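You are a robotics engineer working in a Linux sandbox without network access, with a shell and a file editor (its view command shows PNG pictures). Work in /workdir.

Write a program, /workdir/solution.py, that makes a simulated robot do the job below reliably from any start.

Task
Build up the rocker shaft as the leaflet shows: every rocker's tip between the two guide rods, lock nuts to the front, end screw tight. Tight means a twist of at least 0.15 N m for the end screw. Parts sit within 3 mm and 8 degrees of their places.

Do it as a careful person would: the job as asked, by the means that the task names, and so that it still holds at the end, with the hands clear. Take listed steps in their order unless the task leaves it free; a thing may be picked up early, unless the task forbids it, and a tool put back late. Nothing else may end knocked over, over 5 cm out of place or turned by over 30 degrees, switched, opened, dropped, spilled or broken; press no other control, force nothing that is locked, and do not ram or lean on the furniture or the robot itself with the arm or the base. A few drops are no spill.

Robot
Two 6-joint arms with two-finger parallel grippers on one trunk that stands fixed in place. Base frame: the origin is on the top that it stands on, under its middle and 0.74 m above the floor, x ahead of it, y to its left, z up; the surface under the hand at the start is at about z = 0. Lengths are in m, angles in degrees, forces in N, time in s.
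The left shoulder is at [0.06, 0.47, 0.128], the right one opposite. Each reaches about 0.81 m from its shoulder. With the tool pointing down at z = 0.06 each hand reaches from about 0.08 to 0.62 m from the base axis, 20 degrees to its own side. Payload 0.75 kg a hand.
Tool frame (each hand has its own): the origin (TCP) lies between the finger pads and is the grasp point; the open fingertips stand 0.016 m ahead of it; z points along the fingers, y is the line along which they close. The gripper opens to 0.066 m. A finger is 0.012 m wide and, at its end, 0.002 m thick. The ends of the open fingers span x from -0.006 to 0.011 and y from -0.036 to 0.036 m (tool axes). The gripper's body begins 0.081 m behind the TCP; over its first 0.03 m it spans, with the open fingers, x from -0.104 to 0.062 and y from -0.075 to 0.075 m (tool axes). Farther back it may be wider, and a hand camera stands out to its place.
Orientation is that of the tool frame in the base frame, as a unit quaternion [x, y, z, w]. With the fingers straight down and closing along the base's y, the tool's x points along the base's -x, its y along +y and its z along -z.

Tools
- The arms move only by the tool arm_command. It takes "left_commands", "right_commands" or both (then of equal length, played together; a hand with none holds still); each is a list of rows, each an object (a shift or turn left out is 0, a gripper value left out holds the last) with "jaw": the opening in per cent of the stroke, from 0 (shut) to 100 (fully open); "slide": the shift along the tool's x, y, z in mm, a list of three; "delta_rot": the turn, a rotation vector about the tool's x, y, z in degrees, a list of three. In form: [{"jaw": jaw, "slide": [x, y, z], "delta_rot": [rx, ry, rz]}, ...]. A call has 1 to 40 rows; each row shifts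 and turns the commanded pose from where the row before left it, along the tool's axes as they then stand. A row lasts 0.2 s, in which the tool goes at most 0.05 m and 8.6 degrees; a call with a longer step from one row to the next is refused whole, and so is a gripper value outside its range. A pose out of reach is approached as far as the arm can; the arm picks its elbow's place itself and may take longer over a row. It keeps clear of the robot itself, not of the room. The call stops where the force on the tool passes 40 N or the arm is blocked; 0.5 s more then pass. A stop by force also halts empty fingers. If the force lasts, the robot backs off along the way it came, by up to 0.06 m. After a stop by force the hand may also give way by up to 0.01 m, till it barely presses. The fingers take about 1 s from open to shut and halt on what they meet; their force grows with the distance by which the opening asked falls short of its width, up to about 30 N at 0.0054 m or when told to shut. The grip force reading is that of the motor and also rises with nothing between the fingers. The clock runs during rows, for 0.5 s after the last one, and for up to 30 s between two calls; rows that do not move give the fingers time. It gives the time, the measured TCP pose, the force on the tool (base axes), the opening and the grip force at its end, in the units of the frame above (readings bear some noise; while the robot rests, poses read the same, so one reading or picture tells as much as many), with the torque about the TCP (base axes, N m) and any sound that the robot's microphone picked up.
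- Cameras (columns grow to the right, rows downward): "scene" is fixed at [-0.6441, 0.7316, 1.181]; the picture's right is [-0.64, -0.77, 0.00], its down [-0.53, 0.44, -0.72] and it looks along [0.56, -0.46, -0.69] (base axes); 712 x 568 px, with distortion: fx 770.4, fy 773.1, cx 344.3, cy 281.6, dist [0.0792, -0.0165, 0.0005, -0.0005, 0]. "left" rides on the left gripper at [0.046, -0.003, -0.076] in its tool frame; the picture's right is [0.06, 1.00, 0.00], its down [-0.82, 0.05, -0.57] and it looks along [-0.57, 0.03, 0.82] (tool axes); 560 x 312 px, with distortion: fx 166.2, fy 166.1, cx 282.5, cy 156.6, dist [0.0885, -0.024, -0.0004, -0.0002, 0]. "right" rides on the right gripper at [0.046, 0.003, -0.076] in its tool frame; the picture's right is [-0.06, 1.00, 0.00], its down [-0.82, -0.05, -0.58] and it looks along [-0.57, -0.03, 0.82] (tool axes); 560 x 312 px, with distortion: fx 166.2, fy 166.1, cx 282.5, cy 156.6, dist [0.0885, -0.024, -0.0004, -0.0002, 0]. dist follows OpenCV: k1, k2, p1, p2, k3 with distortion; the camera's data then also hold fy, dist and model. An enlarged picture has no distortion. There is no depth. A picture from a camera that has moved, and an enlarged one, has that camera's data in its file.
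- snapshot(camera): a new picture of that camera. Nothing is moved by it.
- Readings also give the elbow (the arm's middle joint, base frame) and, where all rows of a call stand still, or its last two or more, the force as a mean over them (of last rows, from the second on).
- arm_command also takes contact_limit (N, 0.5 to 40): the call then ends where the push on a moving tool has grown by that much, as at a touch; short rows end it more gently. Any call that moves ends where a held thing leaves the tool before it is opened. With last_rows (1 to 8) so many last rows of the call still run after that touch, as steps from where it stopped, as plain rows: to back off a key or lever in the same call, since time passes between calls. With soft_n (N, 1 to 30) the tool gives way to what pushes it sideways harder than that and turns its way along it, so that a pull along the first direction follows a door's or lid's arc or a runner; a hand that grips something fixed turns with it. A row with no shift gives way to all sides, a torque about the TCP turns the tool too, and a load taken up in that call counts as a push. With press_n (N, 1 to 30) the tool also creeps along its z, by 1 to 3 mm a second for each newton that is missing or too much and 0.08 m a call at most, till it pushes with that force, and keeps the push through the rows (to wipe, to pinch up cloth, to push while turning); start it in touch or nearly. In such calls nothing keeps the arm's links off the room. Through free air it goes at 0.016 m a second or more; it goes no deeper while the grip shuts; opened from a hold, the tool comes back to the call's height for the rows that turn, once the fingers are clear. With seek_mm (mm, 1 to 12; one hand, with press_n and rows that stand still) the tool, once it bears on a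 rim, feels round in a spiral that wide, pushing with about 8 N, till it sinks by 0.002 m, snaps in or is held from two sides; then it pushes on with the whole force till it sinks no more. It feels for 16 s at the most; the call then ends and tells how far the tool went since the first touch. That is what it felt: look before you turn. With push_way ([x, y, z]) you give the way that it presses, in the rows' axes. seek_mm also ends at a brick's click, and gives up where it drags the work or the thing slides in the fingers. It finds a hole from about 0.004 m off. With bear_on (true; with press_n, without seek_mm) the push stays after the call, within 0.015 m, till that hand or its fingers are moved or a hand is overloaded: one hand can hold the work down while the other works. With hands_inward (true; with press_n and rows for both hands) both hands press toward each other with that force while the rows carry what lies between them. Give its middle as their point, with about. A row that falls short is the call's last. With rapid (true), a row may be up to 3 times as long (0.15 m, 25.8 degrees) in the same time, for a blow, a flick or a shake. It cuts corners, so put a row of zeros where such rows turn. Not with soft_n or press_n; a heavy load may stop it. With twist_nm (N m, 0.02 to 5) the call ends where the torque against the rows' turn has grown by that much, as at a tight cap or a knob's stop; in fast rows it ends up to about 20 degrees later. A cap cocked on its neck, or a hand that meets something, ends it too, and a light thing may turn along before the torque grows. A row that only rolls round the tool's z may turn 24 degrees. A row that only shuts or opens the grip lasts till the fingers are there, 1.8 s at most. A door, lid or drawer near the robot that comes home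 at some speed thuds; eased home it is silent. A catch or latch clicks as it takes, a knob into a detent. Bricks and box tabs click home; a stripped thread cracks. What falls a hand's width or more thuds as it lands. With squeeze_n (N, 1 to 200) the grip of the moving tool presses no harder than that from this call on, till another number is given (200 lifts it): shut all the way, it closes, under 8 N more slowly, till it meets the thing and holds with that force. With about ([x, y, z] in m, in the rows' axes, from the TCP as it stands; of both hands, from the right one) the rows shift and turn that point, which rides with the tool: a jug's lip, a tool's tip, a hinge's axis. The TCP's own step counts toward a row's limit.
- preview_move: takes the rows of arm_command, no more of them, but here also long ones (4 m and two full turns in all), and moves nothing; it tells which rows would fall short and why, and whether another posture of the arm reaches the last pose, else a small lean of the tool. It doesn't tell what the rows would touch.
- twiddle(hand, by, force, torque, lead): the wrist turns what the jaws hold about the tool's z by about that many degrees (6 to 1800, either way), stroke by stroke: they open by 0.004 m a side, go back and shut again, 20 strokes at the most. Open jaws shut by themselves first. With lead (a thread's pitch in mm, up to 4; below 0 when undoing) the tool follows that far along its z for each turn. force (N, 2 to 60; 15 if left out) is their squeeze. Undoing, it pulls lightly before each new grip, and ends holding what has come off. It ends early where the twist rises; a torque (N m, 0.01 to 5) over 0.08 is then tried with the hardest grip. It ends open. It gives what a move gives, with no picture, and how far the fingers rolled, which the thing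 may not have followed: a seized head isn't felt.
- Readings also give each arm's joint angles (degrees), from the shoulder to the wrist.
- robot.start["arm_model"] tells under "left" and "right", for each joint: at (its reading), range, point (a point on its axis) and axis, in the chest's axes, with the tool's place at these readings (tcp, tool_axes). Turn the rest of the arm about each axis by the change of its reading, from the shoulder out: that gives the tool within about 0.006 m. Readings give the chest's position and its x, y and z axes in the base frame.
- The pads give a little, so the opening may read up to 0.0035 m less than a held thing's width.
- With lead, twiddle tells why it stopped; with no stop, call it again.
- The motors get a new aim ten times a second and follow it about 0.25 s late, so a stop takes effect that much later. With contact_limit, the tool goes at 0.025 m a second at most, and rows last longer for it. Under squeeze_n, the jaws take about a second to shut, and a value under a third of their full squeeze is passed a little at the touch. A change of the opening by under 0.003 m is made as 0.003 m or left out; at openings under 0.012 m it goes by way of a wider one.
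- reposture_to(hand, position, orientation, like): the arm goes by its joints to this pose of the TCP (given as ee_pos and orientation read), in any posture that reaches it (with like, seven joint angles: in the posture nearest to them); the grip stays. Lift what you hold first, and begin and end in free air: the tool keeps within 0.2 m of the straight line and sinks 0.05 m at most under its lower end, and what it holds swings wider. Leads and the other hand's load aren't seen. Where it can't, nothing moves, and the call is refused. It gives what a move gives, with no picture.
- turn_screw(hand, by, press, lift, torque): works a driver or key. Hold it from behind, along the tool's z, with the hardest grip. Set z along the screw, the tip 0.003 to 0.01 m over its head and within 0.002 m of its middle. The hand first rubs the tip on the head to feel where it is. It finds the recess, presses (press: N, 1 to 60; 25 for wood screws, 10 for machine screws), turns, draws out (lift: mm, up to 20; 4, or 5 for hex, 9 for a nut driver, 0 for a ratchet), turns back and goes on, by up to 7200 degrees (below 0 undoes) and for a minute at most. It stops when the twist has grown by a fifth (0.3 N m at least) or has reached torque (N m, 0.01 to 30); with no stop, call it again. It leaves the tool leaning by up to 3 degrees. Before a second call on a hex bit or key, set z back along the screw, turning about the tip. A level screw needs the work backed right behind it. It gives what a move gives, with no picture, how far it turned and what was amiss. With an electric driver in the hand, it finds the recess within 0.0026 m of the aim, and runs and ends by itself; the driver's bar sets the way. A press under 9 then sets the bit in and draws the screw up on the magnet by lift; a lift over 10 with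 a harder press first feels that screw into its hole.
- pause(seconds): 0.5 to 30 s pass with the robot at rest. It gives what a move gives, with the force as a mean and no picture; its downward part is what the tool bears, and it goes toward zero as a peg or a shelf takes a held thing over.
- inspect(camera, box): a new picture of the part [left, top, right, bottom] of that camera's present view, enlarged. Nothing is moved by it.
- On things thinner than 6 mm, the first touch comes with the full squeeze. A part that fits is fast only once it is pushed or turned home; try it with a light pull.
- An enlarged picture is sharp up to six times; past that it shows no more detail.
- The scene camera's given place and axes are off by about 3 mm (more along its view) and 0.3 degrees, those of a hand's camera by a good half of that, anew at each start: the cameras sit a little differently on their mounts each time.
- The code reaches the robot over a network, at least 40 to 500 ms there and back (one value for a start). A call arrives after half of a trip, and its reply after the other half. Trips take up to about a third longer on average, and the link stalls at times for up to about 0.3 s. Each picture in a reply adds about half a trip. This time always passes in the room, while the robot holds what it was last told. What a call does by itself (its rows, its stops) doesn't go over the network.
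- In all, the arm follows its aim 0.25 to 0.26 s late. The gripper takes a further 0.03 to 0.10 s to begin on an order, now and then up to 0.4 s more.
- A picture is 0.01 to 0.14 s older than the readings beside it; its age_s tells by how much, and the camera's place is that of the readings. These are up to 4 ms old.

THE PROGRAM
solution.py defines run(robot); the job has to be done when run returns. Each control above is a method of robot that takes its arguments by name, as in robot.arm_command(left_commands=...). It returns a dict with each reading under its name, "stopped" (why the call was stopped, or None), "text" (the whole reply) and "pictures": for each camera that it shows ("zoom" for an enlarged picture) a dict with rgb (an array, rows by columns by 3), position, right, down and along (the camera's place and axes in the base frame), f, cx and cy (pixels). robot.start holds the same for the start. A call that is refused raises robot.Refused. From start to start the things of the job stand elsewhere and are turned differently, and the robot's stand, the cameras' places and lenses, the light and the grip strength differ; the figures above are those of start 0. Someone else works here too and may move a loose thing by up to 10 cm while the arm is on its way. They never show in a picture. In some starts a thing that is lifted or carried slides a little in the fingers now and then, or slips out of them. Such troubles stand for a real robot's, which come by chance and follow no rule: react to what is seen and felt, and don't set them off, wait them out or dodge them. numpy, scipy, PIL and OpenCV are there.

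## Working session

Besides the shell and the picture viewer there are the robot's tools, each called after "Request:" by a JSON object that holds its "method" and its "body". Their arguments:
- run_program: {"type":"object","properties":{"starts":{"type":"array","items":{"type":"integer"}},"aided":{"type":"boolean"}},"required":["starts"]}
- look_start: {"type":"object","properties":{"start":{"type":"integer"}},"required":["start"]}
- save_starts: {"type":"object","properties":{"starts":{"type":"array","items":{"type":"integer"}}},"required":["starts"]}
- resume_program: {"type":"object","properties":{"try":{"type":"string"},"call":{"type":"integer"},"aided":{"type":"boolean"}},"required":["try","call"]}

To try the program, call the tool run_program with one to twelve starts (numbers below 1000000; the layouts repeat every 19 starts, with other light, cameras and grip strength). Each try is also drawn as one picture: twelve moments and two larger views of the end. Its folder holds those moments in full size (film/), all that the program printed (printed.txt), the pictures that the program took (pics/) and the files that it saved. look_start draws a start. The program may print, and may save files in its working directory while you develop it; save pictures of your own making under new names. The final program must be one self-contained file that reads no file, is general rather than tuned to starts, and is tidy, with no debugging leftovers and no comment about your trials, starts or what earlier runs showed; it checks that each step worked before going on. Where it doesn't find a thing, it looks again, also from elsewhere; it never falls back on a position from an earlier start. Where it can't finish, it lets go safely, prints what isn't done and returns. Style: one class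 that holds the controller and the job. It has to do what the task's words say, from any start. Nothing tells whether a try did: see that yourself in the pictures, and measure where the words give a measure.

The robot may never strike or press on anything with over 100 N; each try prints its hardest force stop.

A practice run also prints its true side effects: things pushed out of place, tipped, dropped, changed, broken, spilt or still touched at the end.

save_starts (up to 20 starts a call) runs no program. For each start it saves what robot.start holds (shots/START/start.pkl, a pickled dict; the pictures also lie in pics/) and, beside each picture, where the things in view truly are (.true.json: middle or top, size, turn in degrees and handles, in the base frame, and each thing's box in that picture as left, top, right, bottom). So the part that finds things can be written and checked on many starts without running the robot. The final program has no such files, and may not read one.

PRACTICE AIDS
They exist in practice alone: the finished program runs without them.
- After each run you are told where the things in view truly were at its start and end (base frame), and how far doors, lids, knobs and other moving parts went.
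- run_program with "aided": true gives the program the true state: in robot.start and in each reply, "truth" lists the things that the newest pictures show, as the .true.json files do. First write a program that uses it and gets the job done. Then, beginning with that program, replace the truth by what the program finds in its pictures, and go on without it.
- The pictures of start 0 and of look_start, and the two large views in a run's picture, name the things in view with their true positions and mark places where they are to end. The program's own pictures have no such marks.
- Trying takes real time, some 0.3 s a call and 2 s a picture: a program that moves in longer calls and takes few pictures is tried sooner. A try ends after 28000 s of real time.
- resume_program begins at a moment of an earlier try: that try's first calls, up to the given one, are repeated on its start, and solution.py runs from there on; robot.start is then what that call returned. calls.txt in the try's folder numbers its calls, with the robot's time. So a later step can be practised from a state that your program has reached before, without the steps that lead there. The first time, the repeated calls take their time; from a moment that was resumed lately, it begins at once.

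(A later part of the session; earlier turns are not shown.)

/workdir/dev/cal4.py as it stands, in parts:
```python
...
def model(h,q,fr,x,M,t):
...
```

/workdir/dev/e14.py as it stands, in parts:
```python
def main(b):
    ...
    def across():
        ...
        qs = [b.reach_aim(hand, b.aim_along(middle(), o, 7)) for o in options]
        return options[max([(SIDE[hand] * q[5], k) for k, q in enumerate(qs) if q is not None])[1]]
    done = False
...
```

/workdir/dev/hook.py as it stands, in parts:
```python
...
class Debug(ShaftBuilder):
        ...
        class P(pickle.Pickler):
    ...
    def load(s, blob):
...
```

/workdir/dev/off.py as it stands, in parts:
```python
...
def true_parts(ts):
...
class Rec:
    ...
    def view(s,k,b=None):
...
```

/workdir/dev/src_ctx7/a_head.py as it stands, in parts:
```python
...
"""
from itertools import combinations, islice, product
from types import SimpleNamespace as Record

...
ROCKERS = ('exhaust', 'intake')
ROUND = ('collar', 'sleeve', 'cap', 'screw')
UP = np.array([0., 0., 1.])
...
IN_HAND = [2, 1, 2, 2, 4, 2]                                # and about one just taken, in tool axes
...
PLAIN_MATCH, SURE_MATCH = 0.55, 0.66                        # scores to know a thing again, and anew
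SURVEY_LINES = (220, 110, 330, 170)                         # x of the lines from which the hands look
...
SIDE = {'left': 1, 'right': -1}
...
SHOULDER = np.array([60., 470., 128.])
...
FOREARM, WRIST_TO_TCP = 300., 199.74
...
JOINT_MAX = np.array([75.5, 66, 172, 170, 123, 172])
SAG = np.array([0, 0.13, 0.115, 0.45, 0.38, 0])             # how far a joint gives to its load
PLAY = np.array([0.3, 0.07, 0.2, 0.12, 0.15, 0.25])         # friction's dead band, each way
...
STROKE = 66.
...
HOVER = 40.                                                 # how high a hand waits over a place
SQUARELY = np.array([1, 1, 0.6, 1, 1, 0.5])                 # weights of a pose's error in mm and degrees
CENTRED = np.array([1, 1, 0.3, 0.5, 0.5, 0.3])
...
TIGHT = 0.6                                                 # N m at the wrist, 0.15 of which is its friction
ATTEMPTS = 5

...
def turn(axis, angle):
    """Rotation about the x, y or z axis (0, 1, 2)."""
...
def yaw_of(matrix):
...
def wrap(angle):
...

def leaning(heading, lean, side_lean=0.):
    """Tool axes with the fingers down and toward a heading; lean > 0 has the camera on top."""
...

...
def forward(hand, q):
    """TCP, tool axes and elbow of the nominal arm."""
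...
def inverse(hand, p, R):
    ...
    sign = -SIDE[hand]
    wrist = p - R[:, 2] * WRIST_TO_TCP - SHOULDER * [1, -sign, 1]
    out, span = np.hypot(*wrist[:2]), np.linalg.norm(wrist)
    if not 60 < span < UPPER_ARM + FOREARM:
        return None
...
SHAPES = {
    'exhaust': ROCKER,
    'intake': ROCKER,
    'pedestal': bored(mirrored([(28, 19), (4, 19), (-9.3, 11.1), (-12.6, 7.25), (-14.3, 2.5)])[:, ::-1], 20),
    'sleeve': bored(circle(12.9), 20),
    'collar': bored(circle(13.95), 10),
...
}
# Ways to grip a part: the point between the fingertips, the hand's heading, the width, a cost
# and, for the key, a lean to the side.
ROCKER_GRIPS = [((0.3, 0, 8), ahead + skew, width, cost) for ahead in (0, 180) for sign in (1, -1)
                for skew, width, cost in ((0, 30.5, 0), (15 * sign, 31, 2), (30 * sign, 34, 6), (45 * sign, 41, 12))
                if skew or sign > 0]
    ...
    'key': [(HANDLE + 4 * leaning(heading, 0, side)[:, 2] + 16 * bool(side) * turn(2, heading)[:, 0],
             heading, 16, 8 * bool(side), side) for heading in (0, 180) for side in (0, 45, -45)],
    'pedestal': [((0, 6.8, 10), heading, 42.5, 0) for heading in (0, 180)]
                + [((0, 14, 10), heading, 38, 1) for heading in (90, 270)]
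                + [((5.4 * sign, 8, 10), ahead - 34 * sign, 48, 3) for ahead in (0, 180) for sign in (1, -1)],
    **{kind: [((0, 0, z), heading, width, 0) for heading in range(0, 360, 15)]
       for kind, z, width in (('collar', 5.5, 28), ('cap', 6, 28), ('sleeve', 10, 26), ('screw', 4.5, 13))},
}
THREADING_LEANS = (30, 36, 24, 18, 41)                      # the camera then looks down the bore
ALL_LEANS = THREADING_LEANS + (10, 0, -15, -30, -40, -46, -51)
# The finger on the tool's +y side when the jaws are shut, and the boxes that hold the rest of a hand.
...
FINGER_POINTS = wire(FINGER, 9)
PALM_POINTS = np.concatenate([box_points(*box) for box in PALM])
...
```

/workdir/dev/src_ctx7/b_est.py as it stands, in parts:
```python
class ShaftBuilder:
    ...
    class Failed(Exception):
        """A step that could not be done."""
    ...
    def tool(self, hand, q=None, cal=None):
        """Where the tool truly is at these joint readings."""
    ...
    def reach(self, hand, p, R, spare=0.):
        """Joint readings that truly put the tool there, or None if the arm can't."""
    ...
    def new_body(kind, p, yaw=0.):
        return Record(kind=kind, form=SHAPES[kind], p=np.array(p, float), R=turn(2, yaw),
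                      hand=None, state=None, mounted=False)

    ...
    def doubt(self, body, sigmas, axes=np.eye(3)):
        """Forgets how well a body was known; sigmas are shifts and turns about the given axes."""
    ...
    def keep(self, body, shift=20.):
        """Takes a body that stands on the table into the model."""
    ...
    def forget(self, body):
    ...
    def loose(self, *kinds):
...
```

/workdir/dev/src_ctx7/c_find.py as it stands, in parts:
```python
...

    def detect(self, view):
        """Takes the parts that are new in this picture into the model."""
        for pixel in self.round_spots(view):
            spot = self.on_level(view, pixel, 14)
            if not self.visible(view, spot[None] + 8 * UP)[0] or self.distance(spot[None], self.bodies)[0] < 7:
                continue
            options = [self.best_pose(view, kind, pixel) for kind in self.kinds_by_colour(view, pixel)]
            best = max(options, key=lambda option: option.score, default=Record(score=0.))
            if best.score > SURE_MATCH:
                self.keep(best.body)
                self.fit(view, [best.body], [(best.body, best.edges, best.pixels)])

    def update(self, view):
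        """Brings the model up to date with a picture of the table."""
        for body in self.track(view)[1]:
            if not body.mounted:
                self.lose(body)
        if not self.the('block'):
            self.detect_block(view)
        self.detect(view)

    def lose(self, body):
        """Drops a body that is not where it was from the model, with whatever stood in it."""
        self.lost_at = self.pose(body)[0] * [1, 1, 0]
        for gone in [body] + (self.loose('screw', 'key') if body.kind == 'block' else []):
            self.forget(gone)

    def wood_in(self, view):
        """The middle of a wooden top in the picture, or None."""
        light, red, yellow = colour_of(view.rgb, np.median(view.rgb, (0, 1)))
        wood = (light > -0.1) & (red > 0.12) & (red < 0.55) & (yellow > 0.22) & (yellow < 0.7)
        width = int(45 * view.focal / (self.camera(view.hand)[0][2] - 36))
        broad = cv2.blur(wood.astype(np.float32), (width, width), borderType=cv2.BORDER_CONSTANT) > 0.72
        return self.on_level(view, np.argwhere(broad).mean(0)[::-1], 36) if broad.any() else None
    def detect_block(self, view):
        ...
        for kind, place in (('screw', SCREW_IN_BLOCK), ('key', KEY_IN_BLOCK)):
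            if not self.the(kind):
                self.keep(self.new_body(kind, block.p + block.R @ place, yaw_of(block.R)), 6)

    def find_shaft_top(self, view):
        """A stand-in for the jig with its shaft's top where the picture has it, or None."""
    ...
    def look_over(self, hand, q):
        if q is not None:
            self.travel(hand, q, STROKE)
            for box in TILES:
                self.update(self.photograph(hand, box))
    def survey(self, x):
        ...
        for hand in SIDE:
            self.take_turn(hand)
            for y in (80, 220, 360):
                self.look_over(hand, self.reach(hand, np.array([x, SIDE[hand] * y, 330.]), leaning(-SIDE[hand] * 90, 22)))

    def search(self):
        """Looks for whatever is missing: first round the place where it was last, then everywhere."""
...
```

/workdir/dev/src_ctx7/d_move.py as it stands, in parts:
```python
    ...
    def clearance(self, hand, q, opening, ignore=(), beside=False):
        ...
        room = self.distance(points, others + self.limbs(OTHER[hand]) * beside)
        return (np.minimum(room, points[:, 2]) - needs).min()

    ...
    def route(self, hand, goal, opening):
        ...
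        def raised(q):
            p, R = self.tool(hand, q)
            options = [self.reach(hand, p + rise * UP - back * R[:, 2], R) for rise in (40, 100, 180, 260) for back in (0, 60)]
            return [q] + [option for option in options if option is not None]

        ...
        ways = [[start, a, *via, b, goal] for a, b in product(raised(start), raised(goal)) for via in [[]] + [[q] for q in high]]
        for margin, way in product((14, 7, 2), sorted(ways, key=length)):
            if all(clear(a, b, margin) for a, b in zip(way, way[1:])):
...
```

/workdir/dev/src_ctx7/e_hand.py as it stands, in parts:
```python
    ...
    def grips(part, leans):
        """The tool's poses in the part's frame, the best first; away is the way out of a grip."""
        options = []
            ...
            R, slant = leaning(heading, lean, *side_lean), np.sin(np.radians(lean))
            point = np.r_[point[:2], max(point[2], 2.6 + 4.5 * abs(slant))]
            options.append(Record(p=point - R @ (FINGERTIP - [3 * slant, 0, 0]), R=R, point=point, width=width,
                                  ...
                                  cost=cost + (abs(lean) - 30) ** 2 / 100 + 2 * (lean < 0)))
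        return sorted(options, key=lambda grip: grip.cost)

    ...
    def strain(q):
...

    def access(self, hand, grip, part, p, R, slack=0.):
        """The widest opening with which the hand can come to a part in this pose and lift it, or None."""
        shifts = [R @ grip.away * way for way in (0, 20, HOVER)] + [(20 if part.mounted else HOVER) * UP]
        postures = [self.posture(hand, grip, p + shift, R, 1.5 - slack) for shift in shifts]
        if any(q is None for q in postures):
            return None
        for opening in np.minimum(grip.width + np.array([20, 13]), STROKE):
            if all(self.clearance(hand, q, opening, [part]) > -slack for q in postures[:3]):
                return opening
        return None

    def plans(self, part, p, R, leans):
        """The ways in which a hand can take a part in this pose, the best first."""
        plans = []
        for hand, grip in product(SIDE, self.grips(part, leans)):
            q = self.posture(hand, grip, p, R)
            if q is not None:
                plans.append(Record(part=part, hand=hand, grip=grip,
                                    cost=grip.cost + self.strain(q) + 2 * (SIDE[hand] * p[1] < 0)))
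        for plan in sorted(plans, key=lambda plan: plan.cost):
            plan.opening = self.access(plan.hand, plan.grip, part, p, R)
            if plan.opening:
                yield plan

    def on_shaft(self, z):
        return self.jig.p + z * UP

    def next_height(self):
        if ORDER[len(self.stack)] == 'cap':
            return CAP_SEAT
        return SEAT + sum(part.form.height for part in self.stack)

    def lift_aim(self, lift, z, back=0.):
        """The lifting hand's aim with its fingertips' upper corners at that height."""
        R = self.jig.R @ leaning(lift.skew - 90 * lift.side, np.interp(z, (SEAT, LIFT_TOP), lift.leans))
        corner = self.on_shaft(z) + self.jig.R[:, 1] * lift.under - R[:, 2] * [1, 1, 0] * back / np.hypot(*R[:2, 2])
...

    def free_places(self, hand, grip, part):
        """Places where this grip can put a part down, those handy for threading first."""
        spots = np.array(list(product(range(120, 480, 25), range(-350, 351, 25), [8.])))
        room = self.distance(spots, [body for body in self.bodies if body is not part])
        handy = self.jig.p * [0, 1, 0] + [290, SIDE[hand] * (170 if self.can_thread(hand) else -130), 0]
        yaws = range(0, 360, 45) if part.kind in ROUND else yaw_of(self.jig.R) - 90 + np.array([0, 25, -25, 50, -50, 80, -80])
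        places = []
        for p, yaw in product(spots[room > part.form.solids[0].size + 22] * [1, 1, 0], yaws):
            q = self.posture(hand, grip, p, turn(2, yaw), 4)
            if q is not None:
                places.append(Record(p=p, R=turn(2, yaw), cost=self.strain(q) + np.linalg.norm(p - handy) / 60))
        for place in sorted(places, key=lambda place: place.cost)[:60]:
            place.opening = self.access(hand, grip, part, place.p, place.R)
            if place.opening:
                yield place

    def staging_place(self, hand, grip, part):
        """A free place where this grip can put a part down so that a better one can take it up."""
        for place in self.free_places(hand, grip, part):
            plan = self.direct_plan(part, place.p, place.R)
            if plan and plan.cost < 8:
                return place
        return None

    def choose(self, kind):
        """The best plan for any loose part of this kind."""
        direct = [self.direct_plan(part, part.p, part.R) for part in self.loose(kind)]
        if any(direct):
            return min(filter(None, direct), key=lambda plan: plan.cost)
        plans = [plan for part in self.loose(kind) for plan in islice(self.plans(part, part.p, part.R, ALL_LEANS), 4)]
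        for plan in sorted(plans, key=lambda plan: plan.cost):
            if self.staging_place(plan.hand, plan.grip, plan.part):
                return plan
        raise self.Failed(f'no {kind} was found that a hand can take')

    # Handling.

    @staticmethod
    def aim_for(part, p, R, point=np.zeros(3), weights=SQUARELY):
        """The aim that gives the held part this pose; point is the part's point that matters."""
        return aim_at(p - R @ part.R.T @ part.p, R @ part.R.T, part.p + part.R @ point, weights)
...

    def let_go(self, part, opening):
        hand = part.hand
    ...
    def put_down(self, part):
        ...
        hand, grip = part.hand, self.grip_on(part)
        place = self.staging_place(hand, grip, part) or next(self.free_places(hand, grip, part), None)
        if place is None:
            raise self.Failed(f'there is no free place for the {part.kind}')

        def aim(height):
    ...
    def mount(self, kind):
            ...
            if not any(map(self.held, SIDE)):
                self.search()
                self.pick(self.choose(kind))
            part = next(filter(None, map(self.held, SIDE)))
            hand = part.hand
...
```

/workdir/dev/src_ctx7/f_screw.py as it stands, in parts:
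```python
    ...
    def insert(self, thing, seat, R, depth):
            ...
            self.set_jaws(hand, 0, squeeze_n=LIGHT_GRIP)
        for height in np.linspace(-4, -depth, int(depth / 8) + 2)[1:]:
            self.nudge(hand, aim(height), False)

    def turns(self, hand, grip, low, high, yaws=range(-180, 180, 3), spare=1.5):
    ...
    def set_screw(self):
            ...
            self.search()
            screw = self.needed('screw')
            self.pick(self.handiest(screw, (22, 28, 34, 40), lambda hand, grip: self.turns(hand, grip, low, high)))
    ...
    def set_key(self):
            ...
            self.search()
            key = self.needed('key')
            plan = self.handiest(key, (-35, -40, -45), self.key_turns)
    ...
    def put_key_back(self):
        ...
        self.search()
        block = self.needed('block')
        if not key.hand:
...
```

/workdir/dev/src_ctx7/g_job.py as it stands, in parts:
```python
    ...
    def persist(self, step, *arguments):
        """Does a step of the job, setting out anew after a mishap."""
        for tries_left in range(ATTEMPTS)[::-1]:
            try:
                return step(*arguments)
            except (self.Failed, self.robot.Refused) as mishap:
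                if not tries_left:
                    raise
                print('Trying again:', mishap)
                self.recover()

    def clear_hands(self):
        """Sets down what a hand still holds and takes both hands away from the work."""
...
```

```bash
cd /workdir/dev; cat g6.py; timeout 300 python3 g6.py | tail -20; cat t29.py; cat e16.py
```

```text
from off import *
from scipy.optimize import minimize
np.set_printoptions(precision=1)
d=np.load('/tmp/g.npz');P,R,Y,Q=d['P']-[60,470,0],d['R'],d['Y'],d['Q']
near=Y|np.roll(Y,-1)|np.roll(Y,-2)|(P[:,2]<20)
rr=np.linalg.norm(P[:,:2],axis=1)
keep=(rr<330)&(rr>130)&near&(P[:,2]<110);P,R,Y,Q=P[keep],R[keep],Y[keep],Q[keep];print(len(Y),Y.sum())
def dist(c,th):
    a,b=np.hypot(c[...,0]-th[2],c[...,1])-th[0],c[...,2]-th[1];return np.hypot(np.maximum(a,0),np.maximum(b,0))+np.minimum(np.maximum(a,b),0)
def f(th):
    out=[]
    for x,y,z,x2,y2,z2,r in th[3:].reshape(-1,7):
        pts=np.linspace([x,y,z],[x2,y2,z2],7);pts=np.r_[pts,pts*[1,-1,1]]
        out.append(dist(P[:,None]+pts@R.transpose(0,2,1),th).min(1)-r)
    return np.array(out)
def loss(th):
    m=f(th).min(0);return np.sum(np.logaddexp(0,np.where(Y,m,-m)/1.5))
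for init in ([95,78,0, 0,35,10,0,45,-70,25, -100,10,-120,-20,30,-120,30, 0,60,-95,50,0,-95,25],):
  r=minimize(loss,np.array(init,float),method='BFGS',options=dict(maxiter=200));m=f(r.x).min(0)
  print(round(r.fun),r.x[:3],'\n',r.x[3:].reshape(-1,7),'bad m pct',np.percentile(m[Y],[5,50,90,99,100]),'good m',np.percentile(m[~Y],[0,.1,1]),np.bincount(f(r.x)[:,Y].argmin(0)),flush=True)
  for i in np.where(Y&(m>5))[0]: print(Q[i].round(),P[i],m[i].round(),f(r.x)[:,i],R[i][2].round(2))
967 143
200 [102.9  85.    7.2] 
 [[   3.5   39.2   13.1  -37.8   41.8  -54.     4.5]
 [ -96.5    4.9 -118.4  -21.6  -17.  -152.7   22.9]
 [  -6.6   32.5 -106.5   -1.1   36.2  -61.6   36. ]] bad m pct [-9.3 -3.2  3.3  9.8 13.4] good m [-6.8 -6.8 -3.8] [70 23 50]
[-58.  -4. 148.  50.  66. 110.] [208.3  68.5  55. ] 5.0 [58.8  5.1 62.5] [ 0.2  0.7 -0.7]
[-20. -45. 162.  19.  45. 134.] [171.8  12.3  65. ] 6.0 [ 5.9 26.1  9.6] [ 0.4 -0.  -0.9]
[ -19.  -37.  159.   -9.   41. -154.] [162.6  79.3  55. ] 13.0 [13.4 29.9 19.3] [ 0.3 -0.  -0.9]
[ 39. -32. 159.   3.  43. 165.] [ 123.9 -109.2   35. ] 5.0 [ 5.3 27.   9. ] [ 0.2 -0.  -1. ]
[-16. -31. 162.   8.  35. -24.] [169.7  30.8  25. ] 7.0 [53.7 78.8  6.9] [-0.3  0.  -1. ]
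[-51.   3. 134.  11.  87. -79.] [121.4  90.2  65. ] 5.0 [  5.  147.3  40.8] [-0.  -0.7 -0.7]
[  30.  -45.  160.   -4.   47. -167.] [146.7 -72.7  65. ] 12.0 [11.9 39.9 15. ] [ 0.3 -0.  -0.9]
[-26. -34. 164.   1.  35.  -4.] [148.6  71.   25. ] 6.0 [53.7 77.2  6.5] [-0.3  0.  -1. ]
[  63.  -24.  153.   32.   64. -124.] [ -22.  -168.1   65. ] 6.0 [ 28.4 106.4   5.6] [-0.5 -0.  -0.9]
from t25 import *
b=setup(int(sys.argv[1]))
x=min(b.loose('pedestal'),key=lambda x:x.p[0]);print(x.p,yaw_of(x.R),[(o.kind,o.p[:2]) for o in b.bodies if np.linalg.norm(o.p-x.p)<220])
for hand in SIDE:
  for g in b.grips(x,(-46,-51,-54,-57,-60)):
    q=inverse(hand,x.p+x.R@g.p,x.R@g.R)
    if q is not None and q[0]<82: print(hand,g.width,'lean',round(np.degrees(np.arcsin(g.R[2,0]))),'head',round(yaw_of(x.R@g.R)),q,round(b.clearance(hand,q,g.width+13,[x]),1))


def main(b):
    b.robot.loud = False
    rng = np.random.default_rng(int(abs(b.read_pose('left')[0][0]) * 1000) % 100000 + int(abs(b.read_pose('right')[0][1]) * 10))
    out = []; t0 = time.time()
    while len(out) < 420:
        hand = 'left' if rng.random() < 0.6 else 'right'
        r, az = rng.uniform(90, 330), rng.uniform(-40, 100)
        p = np.array([60 + r * np.cos(np.radians(az)), SIDE[hand] * (470 - r * np.sin(np.radians(az))), 15.])
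        R = leaning(-SIDE[hand] * az + rng.uniform(-110, 110) + 180 * (rng.random() < 0.3), rng.choice([30, 36, 24, 18, 41, 0, 10, -15, -30, -40, -50]), rng.choice([0, 0, 0, 0, 0, 45, -45]))
        qs = [b.reach(hand, p + z * UP, R) for z in range(100, -1, -10)]
        if any(q is None for q in qs) or np.abs(np.diff(qs, axis=0)).max() > 15: continue
        q0 = b.joints(hand); mid = qs[0].copy(); mid[1:3] = 0, 100
        path = [*np.linspace(q0, mid, 13)[1:], *np.linspace(mid, qs[0], 9)[1:], *qs[1:]]
        b.arms[hand].aimed = b.read_pose(hand)
        try:
            r = b.robot.preview_move(**{hand + '_commands': b.rows_for(hand, path)})
        except b.robot.Refused as e:
            print('refused', e); continue
        out.append((hand, np.array(path), r['text']))
        if len(out) < 6: print(r['text'])
    pickle.dump(out, open('probe.pkl', 'wb')); print(time.time() - t0)
```

```bash
cd /workdir/dev
python3 - <<'E'
import json
T=json.load(open('/workdir/dev/truth.json'))
print({t['tilt'] for k in T for t in T[k]} if isinstance(T,dict) else T[0][0])
E
python3 - <<'E'
from off import *
d=np.load('/tmp/g.npz');P,R,Y,Q=d['P']-[60,470,0],d['R'],d['Y'],d['Q']
rr=np.linalg.norm(P[:,:2],axis=1);keep=(rr<330)&(P[:,2]<130);P,R,Y=P[keep],R[keep],Y[keep]
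f=FINGER_POINTS+[0,25,0];loc=np.r_[f,f*[1,-1,1],PALM_POINTS]
W=P[:,None]+loc@R.transpose(0,2,1)
for r0,z0 in ((110,90),(118,100),(118,90),(125,100),(125,110)):
    m=np.maximum(np.hypot(W[...,0],W[...,1])-r0,W[...,2]-z0).min(1)
    print(r0,z0,'bad missed',(Y&(m>0)).sum(),'of',Y.sum(),'good refused',(~Y&(m<0)).sum(),'of',(~Y).sum(),np.percentile(m[Y],[90,99,100]))
E
```

```text
{0}
110 90 bad missed 95 of 263 good refused 178 of 7959 [ 9.32 18.24 19.12]
118 100 bad missed 27 of 263 good refused 585 of 7959 [0.02 8.94 9.21]
118 90 bad missed 55 of 263 good refused 344 of 7959 [ 7.35 15.03 15.53]
125 100 bad missed 12 of 263 good refused 833 of 7959 [-1.7   5.26  8.02]
125 110 bad missed 1 of 263 good refused 1048 of 7959 [-8.64 -0.97  1.54]
```

```bash
cd /workdir/dev; python3 - <<'E'
import re
def sub(f,a,b,n=1):
    s=open('src/'+f).read(); assert s.count(a)>=1,(f,a); assert n!=1 or s.count(a)==1,(f,a,s.count(a)); open('src/'+f,'w').write(s.replace(a,b))
# head
sub('a_head.py','''from itertools import combinations, islice, product
''','''from contextlib import suppress
from itertools import combinations, islice, product
''')
sub('a_head.py','''SAG = np.array''','''GUARD_RADIUS, GUARD_TOP = 120., 102.                        # the robot keeps a hand so far from its arm's foot
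SAG = np.array''')
sub('a_head.py','''SQUARELY = np.array([1, 1, 0.6, 1, 1, 0.5]) ''','''SQUARELY = np.array([1, 1, 1.0, 1, 1, 0.5]) ''')
sub('a_head.py','ATTEMPTS = 5','ATTEMPTS = 7')
sub('a_head.py','''# Ways to grip a part: the point between the fingertips, the hand's heading, the width, a cost
# and, for the key, a lean to the side.
''','''

def rough_grip(corners, heading, cost):
    """A grip on whatever corners stand out to the sides of that heading."""
    across = corners @ turn(2, heading)[:, 1]
    ends = [corners[np.abs(across - end) < 0.5].mean(0) for end in (across.min(), across.max())]
    return np.mean(ends, 0), heading, np.ptp(across), cost


# Ways to grip a part: the point between the fingertips, the hand's heading, the width, a cost
# and, for the key, a lean to the side.
FLANK = 15                                                  # the slant of a rocker's sides
''')
sub('a_head.py','''((0, 30.5, 0), (15 * sign, 31, 2), (30 * sign, 34, 6), (45 * sign, 41, 12))''','''((0, 30.5, 0), (FLANK * sign, 31, 2), (30 * sign, 34, 6), (45 * sign, 41, 12))''')
sub('a_head.py','''heading, 16, 8 * bool(side), side)''','''heading, 22.6 if side else 16, 8 * bool(side), side)''')
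sub('a_head.py','''for ahead in (0, 180) for sign in (1, -1)],
    **{''','''for ahead in (0, 180) for sign in (1, -1)]
                + [rough_grip(SHAPES['pedestal'].solids[0].corners, heading, 14) for heading in range(5, 360, 10)],
    **{''')
sub('a_head.py','''(('collar', 5.5, 28), ('cap', 6, 28)''','''(('collar', 4, 28), ('cap', 4.5, 28)''')
sub('a_head.py','-40, -46, -51)','-40, -46, -51, -56)')
# est
sub('b_est.py','''                      hand=None, state=None, mounted=False)''','''                      hand=None, state=None, mounted=False, spurned=[])''')
# move
sub('d_move.py','''        wrist = p - R[:, 2] * WRIST_TO_TCP
        links = np.r_[np.linspace(p - R[:, 2] * 130, wrist, 4), np.linspace(wrist, forward(hand, q)[2], 10)]
''','''        wrist, (read_p, read_R, elbow) = p - R[:, 2] * WRIST_TO_TCP, forward(hand, q)
        links = np.r_[np.linspace(p - R[:, 2] * 130, wrist, 4), np.linspace(wrist, elbow, 10)]
        x, y, z = (read_p + local @ read_R.T - SHOULDER * [1, SIDE[hand], 0]).T
        guarded = np.maximum(np.hypot(x, y) - GUARD_RADIUS, z - GUARD_TOP)
''')
sub('d_move.py','''        return (np.minimum(room, points[:, 2]) - needs).min()''','''        return min((np.minimum(room, points[:, 2]) - needs).min(), guarded.min())''')
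sub('d_move.py','''            options = [self.reach(hand, p + rise * UP - back * R[:, 2], R) for rise in (40, 100, 180, 260) for back in (0, 60)]
''','''            options = [self.reach(hand, p + rise * UP + shift, R) for rise in (40, 100, 180, 260)
                       for shift in (0, -60 * R[:, 2], np.array([0, 50 * SIDE[hand], 0]))]
''')
sub('d_move.py','product((14, 7, 2), sorted','product((14, 7, 2, 0), sorted')
# hand
sub('e_hand.py','max(point[2], 2.6 + 4.5 * abs(slant))','max(point[2], 2.4 + 3.7 * abs(slant))')
s=open('src/e_hand.py').read()
a=s.index('    def access(');b=s.index('    def on_shaft(')
s=s[:a]+'''    def access(self, hand, grip, part, p, R, slack=0.):
        """The widest opening with which the hand can come to a part in this pose and lift it, or None.

        With it comes the room that the hand has on its way in.
        """
        shifts = [R @ grip.away * way for way in (0, 20, HOVER)] + [(20 if part.mounted else HOVER) * UP]
        postures = [self.posture(hand, grip, p + shift, R, 1.5 - slack) for shift in shifts]
        if any(q is None for q in postures):
            return None
        for opening in np.minimum(grip.width + np.array([20, 13]), STROKE):
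            if self.clearance(hand, postures[0], opening, [part]) > -slack:
                room = min(self.clearance(hand, q, opening, [part]) for q in postures[1:3])
                if room > -slack:
                    return Record(opening=opening, room=room)
        return None

    def plans(self, part, p, R, leans):
        """The ways in which a hand can take a part in this pose, the best first."""
        plans, ready = [], []
        for hand, grip in product(SIDE, self.grips(part, leans)):
            q = self.posture(hand, grip, p, R)
            if q is not None:
                failed = sum(max(1 - np.linalg.norm(q - tried) / 40, 0) for tried in part.spurned)
                plans.append(Record(part=part, hand=hand, grip=grip, q=q,
                                    cost=grip.cost + self.strain(q) + 2 * (SIDE[hand] * p[1] < 0) + 8 * failed))
        for plan in sorted(plans, key=cost_of):
            while ready and ready[0].cost <= plan.cost:
                yield ready.pop(0)
            access = self.access(plan.hand, plan.grip, part, p, R)
            if access:
                plan.opening, plan.cost = access.opening, plan.cost + 0.6 * max(10 - access.room, 0)
                ready = sorted(ready + [plan], key=cost_of)
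        yield from ready

'''+s[b:]
a=s.index('    def free_places(');b=s.index('    # Handling.')
s=s[:a]+'''    def free_places(self, hand, grip, part):
        """Places where this grip can put a part down, those handy for threading first."""
        spots = np.array(list(product(range(120, 480, 25), range(-350, 351, 25), [8.])))
        room = self.distance(spots, [body for body in self.bodies if body is not part])
        handy = self.jig.p * [0, 1, 0] + [290, SIDE[hand] * (170 if self.can_thread(hand) else -130), 0]
        places = []
        for p, yaw in product(spots[room > part.form.solids[0].size + 22] * [1, 1, 0], range(-180, 180, 30)):
            R = self.jig.R @ turn(2, yaw - 90)
            q = self.posture(hand, grip, p, R, 4)
            if q is not None:
                awkward = (part.kind not in ROUND) * (yaw / 60) ** 2
                places.append(Record(p=p, R=R, cost=self.strain(q) + np.linalg.norm(p - handy) / 60 + awkward))
        for place in sorted(places, key=cost_of)[:80]:
            access = self.access(hand, grip, part, place.p, place.R)
            if access and access.room > 8:
                place.opening = access.opening
                yield place

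    def staging_place(self, hand, grip, part):
        """A free place where this grip can put a part down so that a better one can take it up."""
        for place in self.free_places(hand, grip, part):
            plan = self.direct_plan(part, place.p, place.R)
            if plan and plan.cost < 8:
                return place
        return None

    def choose(self, kind):
        """The best plan for any loose part of this kind, or None."""
        best = min(filter(None, (self.direct_plan(part, part.p, part.R) for part in self.loose(kind))),
                   key=cost_of, default=None)
        if best and best.cost < DETOUR:
            return best
        plans = [plan for part in self.loose(kind) for plan in islice(self.plans(part, part.p, part.R, ALL_LEANS), 4)]
        for plan in sorted(plans, key=cost_of):
            if best and best.cost < plan.cost + DETOUR:
                break
            if any(self.free_places(plan.hand, plan.grip, plan.part)):
                return plan
        return best

'''+s[b:]
open('src/e_hand.py','w').write(s)
sub('e_hand.py','return sorted(options, key=lambda grip: grip.cost)','return options')
sub('e_hand.py','''"""The tool's poses in the part's frame, the best first; away is the way out of a grip."""''','''"""The tool's poses in the part's frame; away is the way out of a grip."""''')
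sub('a_head.py','''def leaning(''','''def cost_of(option):
    return option.cost


def leaning(''')
sub('a_head.py','ATTEMPTS = 7','''DETOUR = 12.                                                # the cost of setting a part down for a better grip
ATTEMPTS = 7''')
s=open('src/e_hand.py').read()
a=s.index("        self.take_turn(hand)\n        self.travel(hand, self.reach_aim(hand, aim(HOVER)), plan.opening)");b=s.index('    def let_go(')
s=s[:a]+'''        part.spurned.append(plan.q)
        self.take_turn(hand)
        self.travel(hand, self.reach_aim(hand, aim(HOVER)), plan.opening)
        if not part.mounted:
            self.update(self.look_at(hand, part.p, 75))
        look()
        access = self.access(hand, grip, part, part.p, part.R, 1.5)
        if not access or access.opening < plan.opening or self.misfit(hand, aim(HOVER)) > 20:
            part.spurned.pop()
            raise self.Failed(f'the {part.kind} needs another grip')
        self.slide(hand, aim(14))
        look()
        self.settle(hand, aim(14), 1.5)
        self.slide(hand, aim(0.5), 6)
        self.settle(hand, aim(0), 1.5, 5, False)
        self.set_jaws(hand, 0, squeeze_n=200)
        if not 0.6 * grip.width < self.opening(hand) < grip.width + 5:
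            self.set_jaws(hand, plan.opening)
            self.slide(hand, aim(HOVER))
            raise self.Failed(f'the fingers did not catch the {part.kind}')
        if part.kind in ROCKERS:
            skew = wrap(2 * yaw_of(grip.R)) / 2
            part.R = part.R @ turn(2, skew - np.clip(skew, -FLANK, FLANK))
        p, R = self.tool(hand)
        rise, part.mounted = 20 if part.mounted else HOVER, False
        part.came_from, part.spurned = Record(p=part.p, R=part.R, opening=plan.opening), []
        part.hand, part.p, part.R = hand, (part.p - p) @ R, R.T @ part.R
        part.p[1] -= (part.p + part.R @ grip.point)[1]
        self.doubt(part, IN_HAND)
        self.shift(hand, rise * UP, 5 if support else 10)
        self.see_held(part)

'''+s[b:]
open('src/e_hand.py','w').write(s)
sub('e_hand.py','''        place = self.staging_place(hand, grip, part) or next(self.free_places(hand, grip, part), None)
        if place is None:
            raise self.Failed(f'there is no free place for the {part.kind}')
''','''        place = self.staging_place(hand, grip, part) or next(self.free_places(hand, grip, part), part.came_from)
''')
sub('e_hand.py','''                self.search()
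                self.pick(self.choose(kind))
''','''                self.pick(self.search(f'a {kind} within reach', lambda: self.choose(kind)))
''')
# screw
sub('f_screw.py','''        for height in np.linspace(-4, -depth, int(depth / 8) + 2)[1:]:
            self.nudge(hand, aim(height), False)
''','''        with suppress(self.Failed):                         # it may drop home by itself
            for height in np.linspace(-4, -depth, int(depth / 8) + 2)[1:]:
                self.nudge(hand, aim(height), False)
''')
sub('f_screw.py','''            self.search()
            screw = self.needed''','''            screw = self.needed''')
sub('f_screw.py','''            self.search()
            key = self.needed''','''            key = self.needed''')
sub('f_screw.py','''        self.search()
        block = self.needed''','''        block = self.needed''')
sub('f_screw.py','''        if not self.the(kind):
            raise self.Failed(f'the {kind} was not found')
        return self.the(kind)
''','''        return self.search(f'the {kind}', lambda: self.the(kind))
''')
# find
s=open('src/c_find.py').read()
a=s.index('    def search(')
s=s[:a]+'''    def search(self, what, found):
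        """Looks round where a thing was lost, and then everywhere, till found() gives something."""
        spot, self.lost_at = self.lost_at, None
        for aside in () if spot is None else (70, -50):
            hand = 'left' if spot[1] > 0 else 'right'
            if self.missing():
                self.take_turn(hand)
                self.look_over(hand, self.pose_above(hand, spot + [0, SIDE[hand] * aside, 400]))
        for x in (*SURVEY_LINES, None):
            result = found()
            if result:
                return result
            if x:
                self.survey(x)
        raise self.Failed(f'{what} was not found')
'''
a=s.index('    def detect(');b=s.index('    def update(')
s=s[:a]+'''    def detect(self, view):
        """Takes the parts that are new in this picture into the model.

        A part that was first seen half hidden may have been mistaken, so a full view overrules that.
        """
        for pixel in self.round_spots(view):
            spot, kinds = self.on_level(view, pixel, 14), self.kinds_by_colour(view, pixel)
            known = next((part for part in self.loose() if np.linalg.norm((part.p - spot)[:2]) < 12), None)
            if known and known.kind in kinds and self.agreement(view, known) > 0.85:
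                continue
            everything, best = self.bodies, Record(score=0.)
            self.forget(known)
            if self.visible(view, spot[None] + 8 * UP)[0] and self.distance(spot[None], self.bodies)[0] > 7:
                best = max([best] + [self.best_pose(view, kind, pixel) for kind in kinds], key=lambda option: option.score)
            if best.score > SURE_MATCH and (not known or self.overrules(view, best, known)):
                self.keep(best.body)
                self.fit(view, [best.body], [(best.body, best.edges, best.pixels)])
            else:
                self.bodies = everything

    def overrules(self, view, option, known):
        if option.edges.share < 0.92:
            return False
        if option.body.kind not in self.kinds_like(known):
            return True
        edges = self.edges(view, known)
        return option.score > self.match(view, edges, 3 / edges.pixel, (-2, 0, 2))[0] + 0.08

    @staticmethod
    def kinds_like(part):
        return ('pedestal', 'cap') if part.kind in ('pedestal', 'cap') else (part.kind,)

'''+s[b:]
open('src/c_find.py','w').write(s)
sub('c_find.py','self.travel(hand, q, STROKE)\n            for box','self.travel(hand, q, None if self.held(hand) else STROKE)\n            for box')
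# job
sub('g_job.py','''        self.search()
''','''        with suppress(self.Failed):                         # a hidden part may show later on
            self.search('a part', lambda: not self.missing())
''')
sub('g_job.py','''        for tries_left in range(ATTEMPTS)[::-1]:
            try:
                return step(*arguments)
            except (self.Failed, self.robot.Refused) as mishap:
                if not tries_left:
                    raise
                print('Trying again:', mishap)
                self.recover()
''','''        for tries_left in range(ATTEMPTS)[::-1]:
            try:
                return step(*arguments)
            except (self.Failed, self.robot.Refused) as mishap:
                with suppress(self.Failed, self.robot.Refused):
                    self.recover()
                if not tries_left:
                    raise
                print('Trying again:', mishap)
''')
E
cat > t30.py <<'E'
# replay of the detection on recorded pictures: t30.py RUN starts...
from off import *
for st in sys.argv[2:]:
    r=Rec(f'{sys.argv[1]}_start{st}');b=None;t0=time.process_time()
    ks=[k for k,s in enumerate(r.shots) if 'survey' in s['where']][:18]
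    T={}
    for k in ks:
        for x in true_parts(r.shots[k]['truth']): T[tuple(x[1].round())]=x
    for k in ks:
        b,v=r.view(k,b)
        for x in b.bodies: x.__dict__.setdefault('spurned',[])
        b.log=lambda *a:None;b.verbose=False
        if not b.the('block'): b.detect_block=lambda v:None
        b.update(v)
    bad=[]
    for x in b.loose():
        t=min(T.values(),key=lambda t:np.linalg.norm(t[1]-x.p))
        if np.linalg.norm(t[1]-x.p)>25 or t[0]!=x.kind or (x.kind not in ROUND and abs(wrap(t[2]-yaw_of(x.R)))>12): bad.append((x.kind,x.p[:2].round(),round(yaw_of(x.R)),t[0],t[2]))
    print(st,len(b.loose()),'of',len(T),'missing',b.missing()[:-3],bad,round(time.process_time()-t0),flush=True)
E
(python3 t30.py 033 0 1 2 3 4 5 > /tmp/a.txt 2>&1 &  python3 t30.py 033 6 7 8 9 10 11 > /tmp/b.txt 2>&1; wait); cat /tmp/a.txt /tmp/b.txt
```

```text
0 14 of 14 missing [] [] 19
1 14 of 14 missing [] [] 19
2 14 of 14 missing [] [] 16
3 14 of 14 missing [] [] 17
4 14 of 14 missing [] [] 18
5 14 of 14 missing [] [] 16
6 14 of 14 missing [] [] 20
7 14 of 14 missing [] [] 15
8 14 of 14 missing [] [] 20
9 14 of 14 missing [] [] 15
10 14 of 14 missing [] [] 19
11 14 of 14 missing [] [] 17
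```

```bash
cd /workdir/dev; (python3 mock.py 0 2 4 6 8 10 12 14 16 18 > /tmp/a.txt 2>&1 &  python3 mock.py 1 3 5 7 9 11 13 15 17 > /tmp/b.txt 2>&1; wait); cat /tmp/a.txt /tmp/b.txt | cut -c1-220 | grep -v "^The rocker" | uniq
```

```text
== 0
   t 1156 calls 462 pics 179 get_bearings:47/1 mount:751/14 check_seat:6/0 set_screw:38/1 run_screw_down:130/0 set_key:44/1 tighten:75/1 put_key_back:55/1 clear_hands:9/0
== 2
   t 1127 calls 455 pics 172 get_bearings:46/1 mount:707/14 check_seat:6/0 set_screw:41/1 run_screw_down:130/0 set_key:57/1 tighten:76/0 put_key_back:59/1 clear_hands:5/0
== 4
   MISHAP ('mount', ('exhaust',), 9) a exhaust within reach was not found ['mount', 'search']
Trying again: a exhaust within reach was not found
   MISHAP ('mount', ('exhaust',), 9) a exhaust within reach was not found ['mount', 'search']
Trying again: a exhaust within reach was not found
   MISHAP ('mount', ('exhaust',), 9) a exhaust within reach was not found ['mount', 'search']
Trying again: a exhaust within reach was not found
   MISHAP ('mount', ('exhaust',), 9) a exhaust within reach was not found ['mount', 'search']
Trying again: a exhaust within reach was not found
   MISHAP ('mount', ('exhaust',), 9) a exhaust within reach was not found ['mount', 'search']
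Trying again: a exhaust within reach was not found
   MISHAP ('mount', ('exhaust',), 9) a exhaust within reach was not found ['mount', 'search']
Trying again: a exhaust within reach was not found
   MISHAP ('mount', ('exhaust',), 9) a exhaust within reach was not found ['mount', 'search']
Stopped: a exhaust within reach was not found. Not done: part 10 (exhaust), the check of part 10, part 11 (pedestal), the check of part 11, part 12 (intake), the check of part 12, part 13 (collar), the check of part 13, 
   t 1245 calls 382 pics 574 get_bearings:50/1 mount:536/10 check_seat:4/0 clear_hands:3/0
== 6
   t 1141 calls 462 pics 178 get_bearings:47/1 mount:735/16 check_seat:6/0 set_screw:40/1 run_screw_down:130/0 set_key:44/1 tighten:76/0 put_key_back:58/1 clear_hands:5/0
== 8
   MISHAP ('tighten', (), 14) no grip reaches both places ['tighten', 'across', 'first']
Trying again: no grip reaches both places
   t 1159 calls 461 pics 178 get_bearings:47/1 mount:750/15 check_seat:6/0 set_screw:41/1 run_screw_down:130/0 set_key:46/1 tighten:79/0 put_key_back:52/1 clear_hands:8/0
== 10
   t 1129 calls 443 pics 178 get_bearings:47/1 mount:740/16 check_seat:6/0 set_screw:41/1 run_screw_down:130/0 set_key:46/1 tighten:48/0 put_key_back:66/1 clear_hands:5/0
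== 12
   t 1256 calls 502 pics 190 get_bearings:48/1 mount:816/18 check_seat:6/0 set_screw:40/1 run_screw_down:130/0 set_key:43/1 tighten:112/1 put_key_back:51/1 clear_hands:9/0
== 14
   t 1198 calls 468 pics 184 get_bearings:47/1 mount:805/16 check_seat:6/0 set_screw:40/1 run_screw_down:130/0 set_key:58/1 tighten:51/0 put_key_back:52/1 clear_hands:9/0
== 16
   t 1156 calls 455 pics 172 get_bearings:50/1 mount:742/19 check_seat:6/0 set_screw:40/1 run_screw_down:130/0 set_key:44/1 tighten:83/0 put_key_back:51/1 clear_hands:10/0
== 18
   MISHAP ('mount', ('pedestal',), 10) a pedestal within reach was not found ['mount', 'search']
Trying again: a pedestal within reach was not found
   MISHAP ('mount', ('pedestal',), 10) a pedestal within reach was not found ['mount', 'search']
Trying again: a pedestal within reach was not found
   MISHAP ('mount', ('pedestal',), 10) a pedestal within reach was not found ['mount', 'search']
Trying again: a pedestal within reach was not found
   MISHAP ('mount', ('pedestal',), 10) a pedestal within reach was not found ['mount', 'search']
Trying again: a pedestal within reach was not found
   MISHAP ('mount', ('pedestal',), 10) a pedestal within reach was not found ['mount', 'search']
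Trying again: a pedestal within reach was not found
   MISHAP ('mount', ('pedestal',), 10) a pedestal within reach was not found ['mount', 'search']
Trying again: a pedestal within reach was not found
   MISHAP ('mount', ('pedestal',), 10) a pedestal within reach was not found ['mount', 'search']
Stopped: a pedestal within reach was not found. Not done: part 11 (pedestal), the check of part 11, part 12 (intake), the check of part 12, part 13 (collar), the check of part 13, part 14 (cap), the check of part 14, the
   t 1310 calls 408 pics 587 get_bearings:47/1 mount:610/11 check_seat:4/0 clear_hands:3/0
   added exhaust
== 1
   MISHAP ('mount', ('exhaust',), 9) a exhaust within reach was not found ['mount', 'search']
Trying again: a exhaust within reach was not found
   MISHAP ('mount', ('exhaust',), 9) a exhaust within reach was not found ['mount', 'search']
Trying again: a exhaust within reach was not found
   MISHAP ('mount', ('exhaust',), 9) a exhaust within reach was not found ['mount', 'search']
Trying again: a exhaust within reach was not found
   MISHAP ('mount', ('exhaust',), 9) a exhaust within reach was not found ['mount', 'search']
Trying again: a exhaust within reach was not found
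   MISHAP ('mount', ('exhaust',), 9) a exhaust within reach was not found ['mount', 'search']
Trying again: a exhaust within reach was not found
   MISHAP ('mount', ('exhaust',), 9) a exhaust within reach was not found ['mount', 'search']
Trying again: a exhaust within reach was not found
   MISHAP ('mount', ('exhaust',), 9) a exhaust within reach was not found ['mount', 'search']
Stopped: a exhaust within reach was not found. Not done: part 10 (exhaust), the check of part 10, part 11 (pedestal), the check of part 11, part 12 (intake), the check of part 12, part 13 (collar), the check of part 13, 
   t 1259 calls 382 pics 574 get_bearings:47/1 mount:552/13 check_seat:4/0 clear_hands:3/0
   added sleeve
== 3
   t 1180 calls 466 pics 184 get_bearings:47/1 mount:788/18 check_seat:6/0 set_screw:44/1 run_screw_down:130/0 set_key:58/1 tighten:46/0 put_key_back:53/1 clear_hands:9/0
== 5
   t 1155 calls 466 pics 172 get_bearings:47/1 mount:714/14 check_seat:6/0 set_screw:40/1 run_screw_down:130/0 set_key:46/1 tighten:109/1 put_key_back:58/1 clear_hands:5/0
== 7
   t 1112 calls 446 pics 166 get_bearings:46/1 mount:701/22 check_seat:6/0 set_screw:42/1 run_screw_down:130/0 set_key:43/1 tighten:84/1 put_key_back:51/1 clear_hands:9/0
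== 9
   t 1119 calls 453 pics 166 get_bearings:50/1 mount:687/12 check_seat:6/0 set_screw:40/1 run_screw_down:130/0 set_key:45/1 tighten:90/0 put_key_back:66/1 clear_hands:5/0
== 11
   t 1293 calls 510 pics 196 get_bearings:48/1 mount:864/19 check_seat:6/0 set_screw:43/1 run_screw_down:130/0 set_key:42/1 tighten:91/0 put_key_back:65/1 clear_hands:5/0
   added collar
== 13
   MISHAP ('mount', ('pedestal',), 10) a pedestal within reach was not found ['mount', 'search']
Trying again: a pedestal within reach was not found
   MISHAP ('mount', ('pedestal',), 10) a pedestal within reach was not found ['mount', 'search']
Trying again: a pedestal within reach was not found
   MISHAP ('mount', ('pedestal',), 10) a pedestal within reach was not found ['mount', 'search']
Trying again: a pedestal within reach was not found
   MISHAP ('mount', ('pedestal',), 10) a pedestal within reach was not found ['mount', 'search']
Trying again: a pedestal within reach was not found
   MISHAP ('mount', ('pedestal',), 10) a pedestal within reach was not found ['mount', 'search']
Trying again: a pedestal within reach was not found
   MISHAP ('mount', ('pedestal',), 10) a pedestal within reach was not found ['mount', 'search']
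Trying again: a pedestal within reach was not found
   MISHAP ('mount', ('pedestal',), 10) a pedestal within reach was not found ['mount', 'search']
Stopped: a pedestal within reach was not found. Not done: part 11 (pedestal), the check of part 11, part 12 (intake), the check of part 12, part 13 (collar), the check of part 13, part 14 (cap), the check of part 14, the
   t 1322 calls 411 pics 587 get_bearings:50/1 mount:612/11 check_seat:4/0 clear_hands:3/0
== 15
   t 1144 calls 450 pics 178 get_bearings:47/1 mount:758/16 check_seat:6/0 set_screw:43/1 run_screw_down:130/0 set_key:58/1 tighten:44/0 put_key_back:49/1 clear_hands:9/0
== 17
   t 1206 calls 477 pics 178 get_bearings:47/1 mount:773/18 check_seat:6/0 set_screw:44/1 run_screw_down:130/0 set_key:43/1 tighten:92/0 put_key_back:65/1 clear_hands:5/0
```

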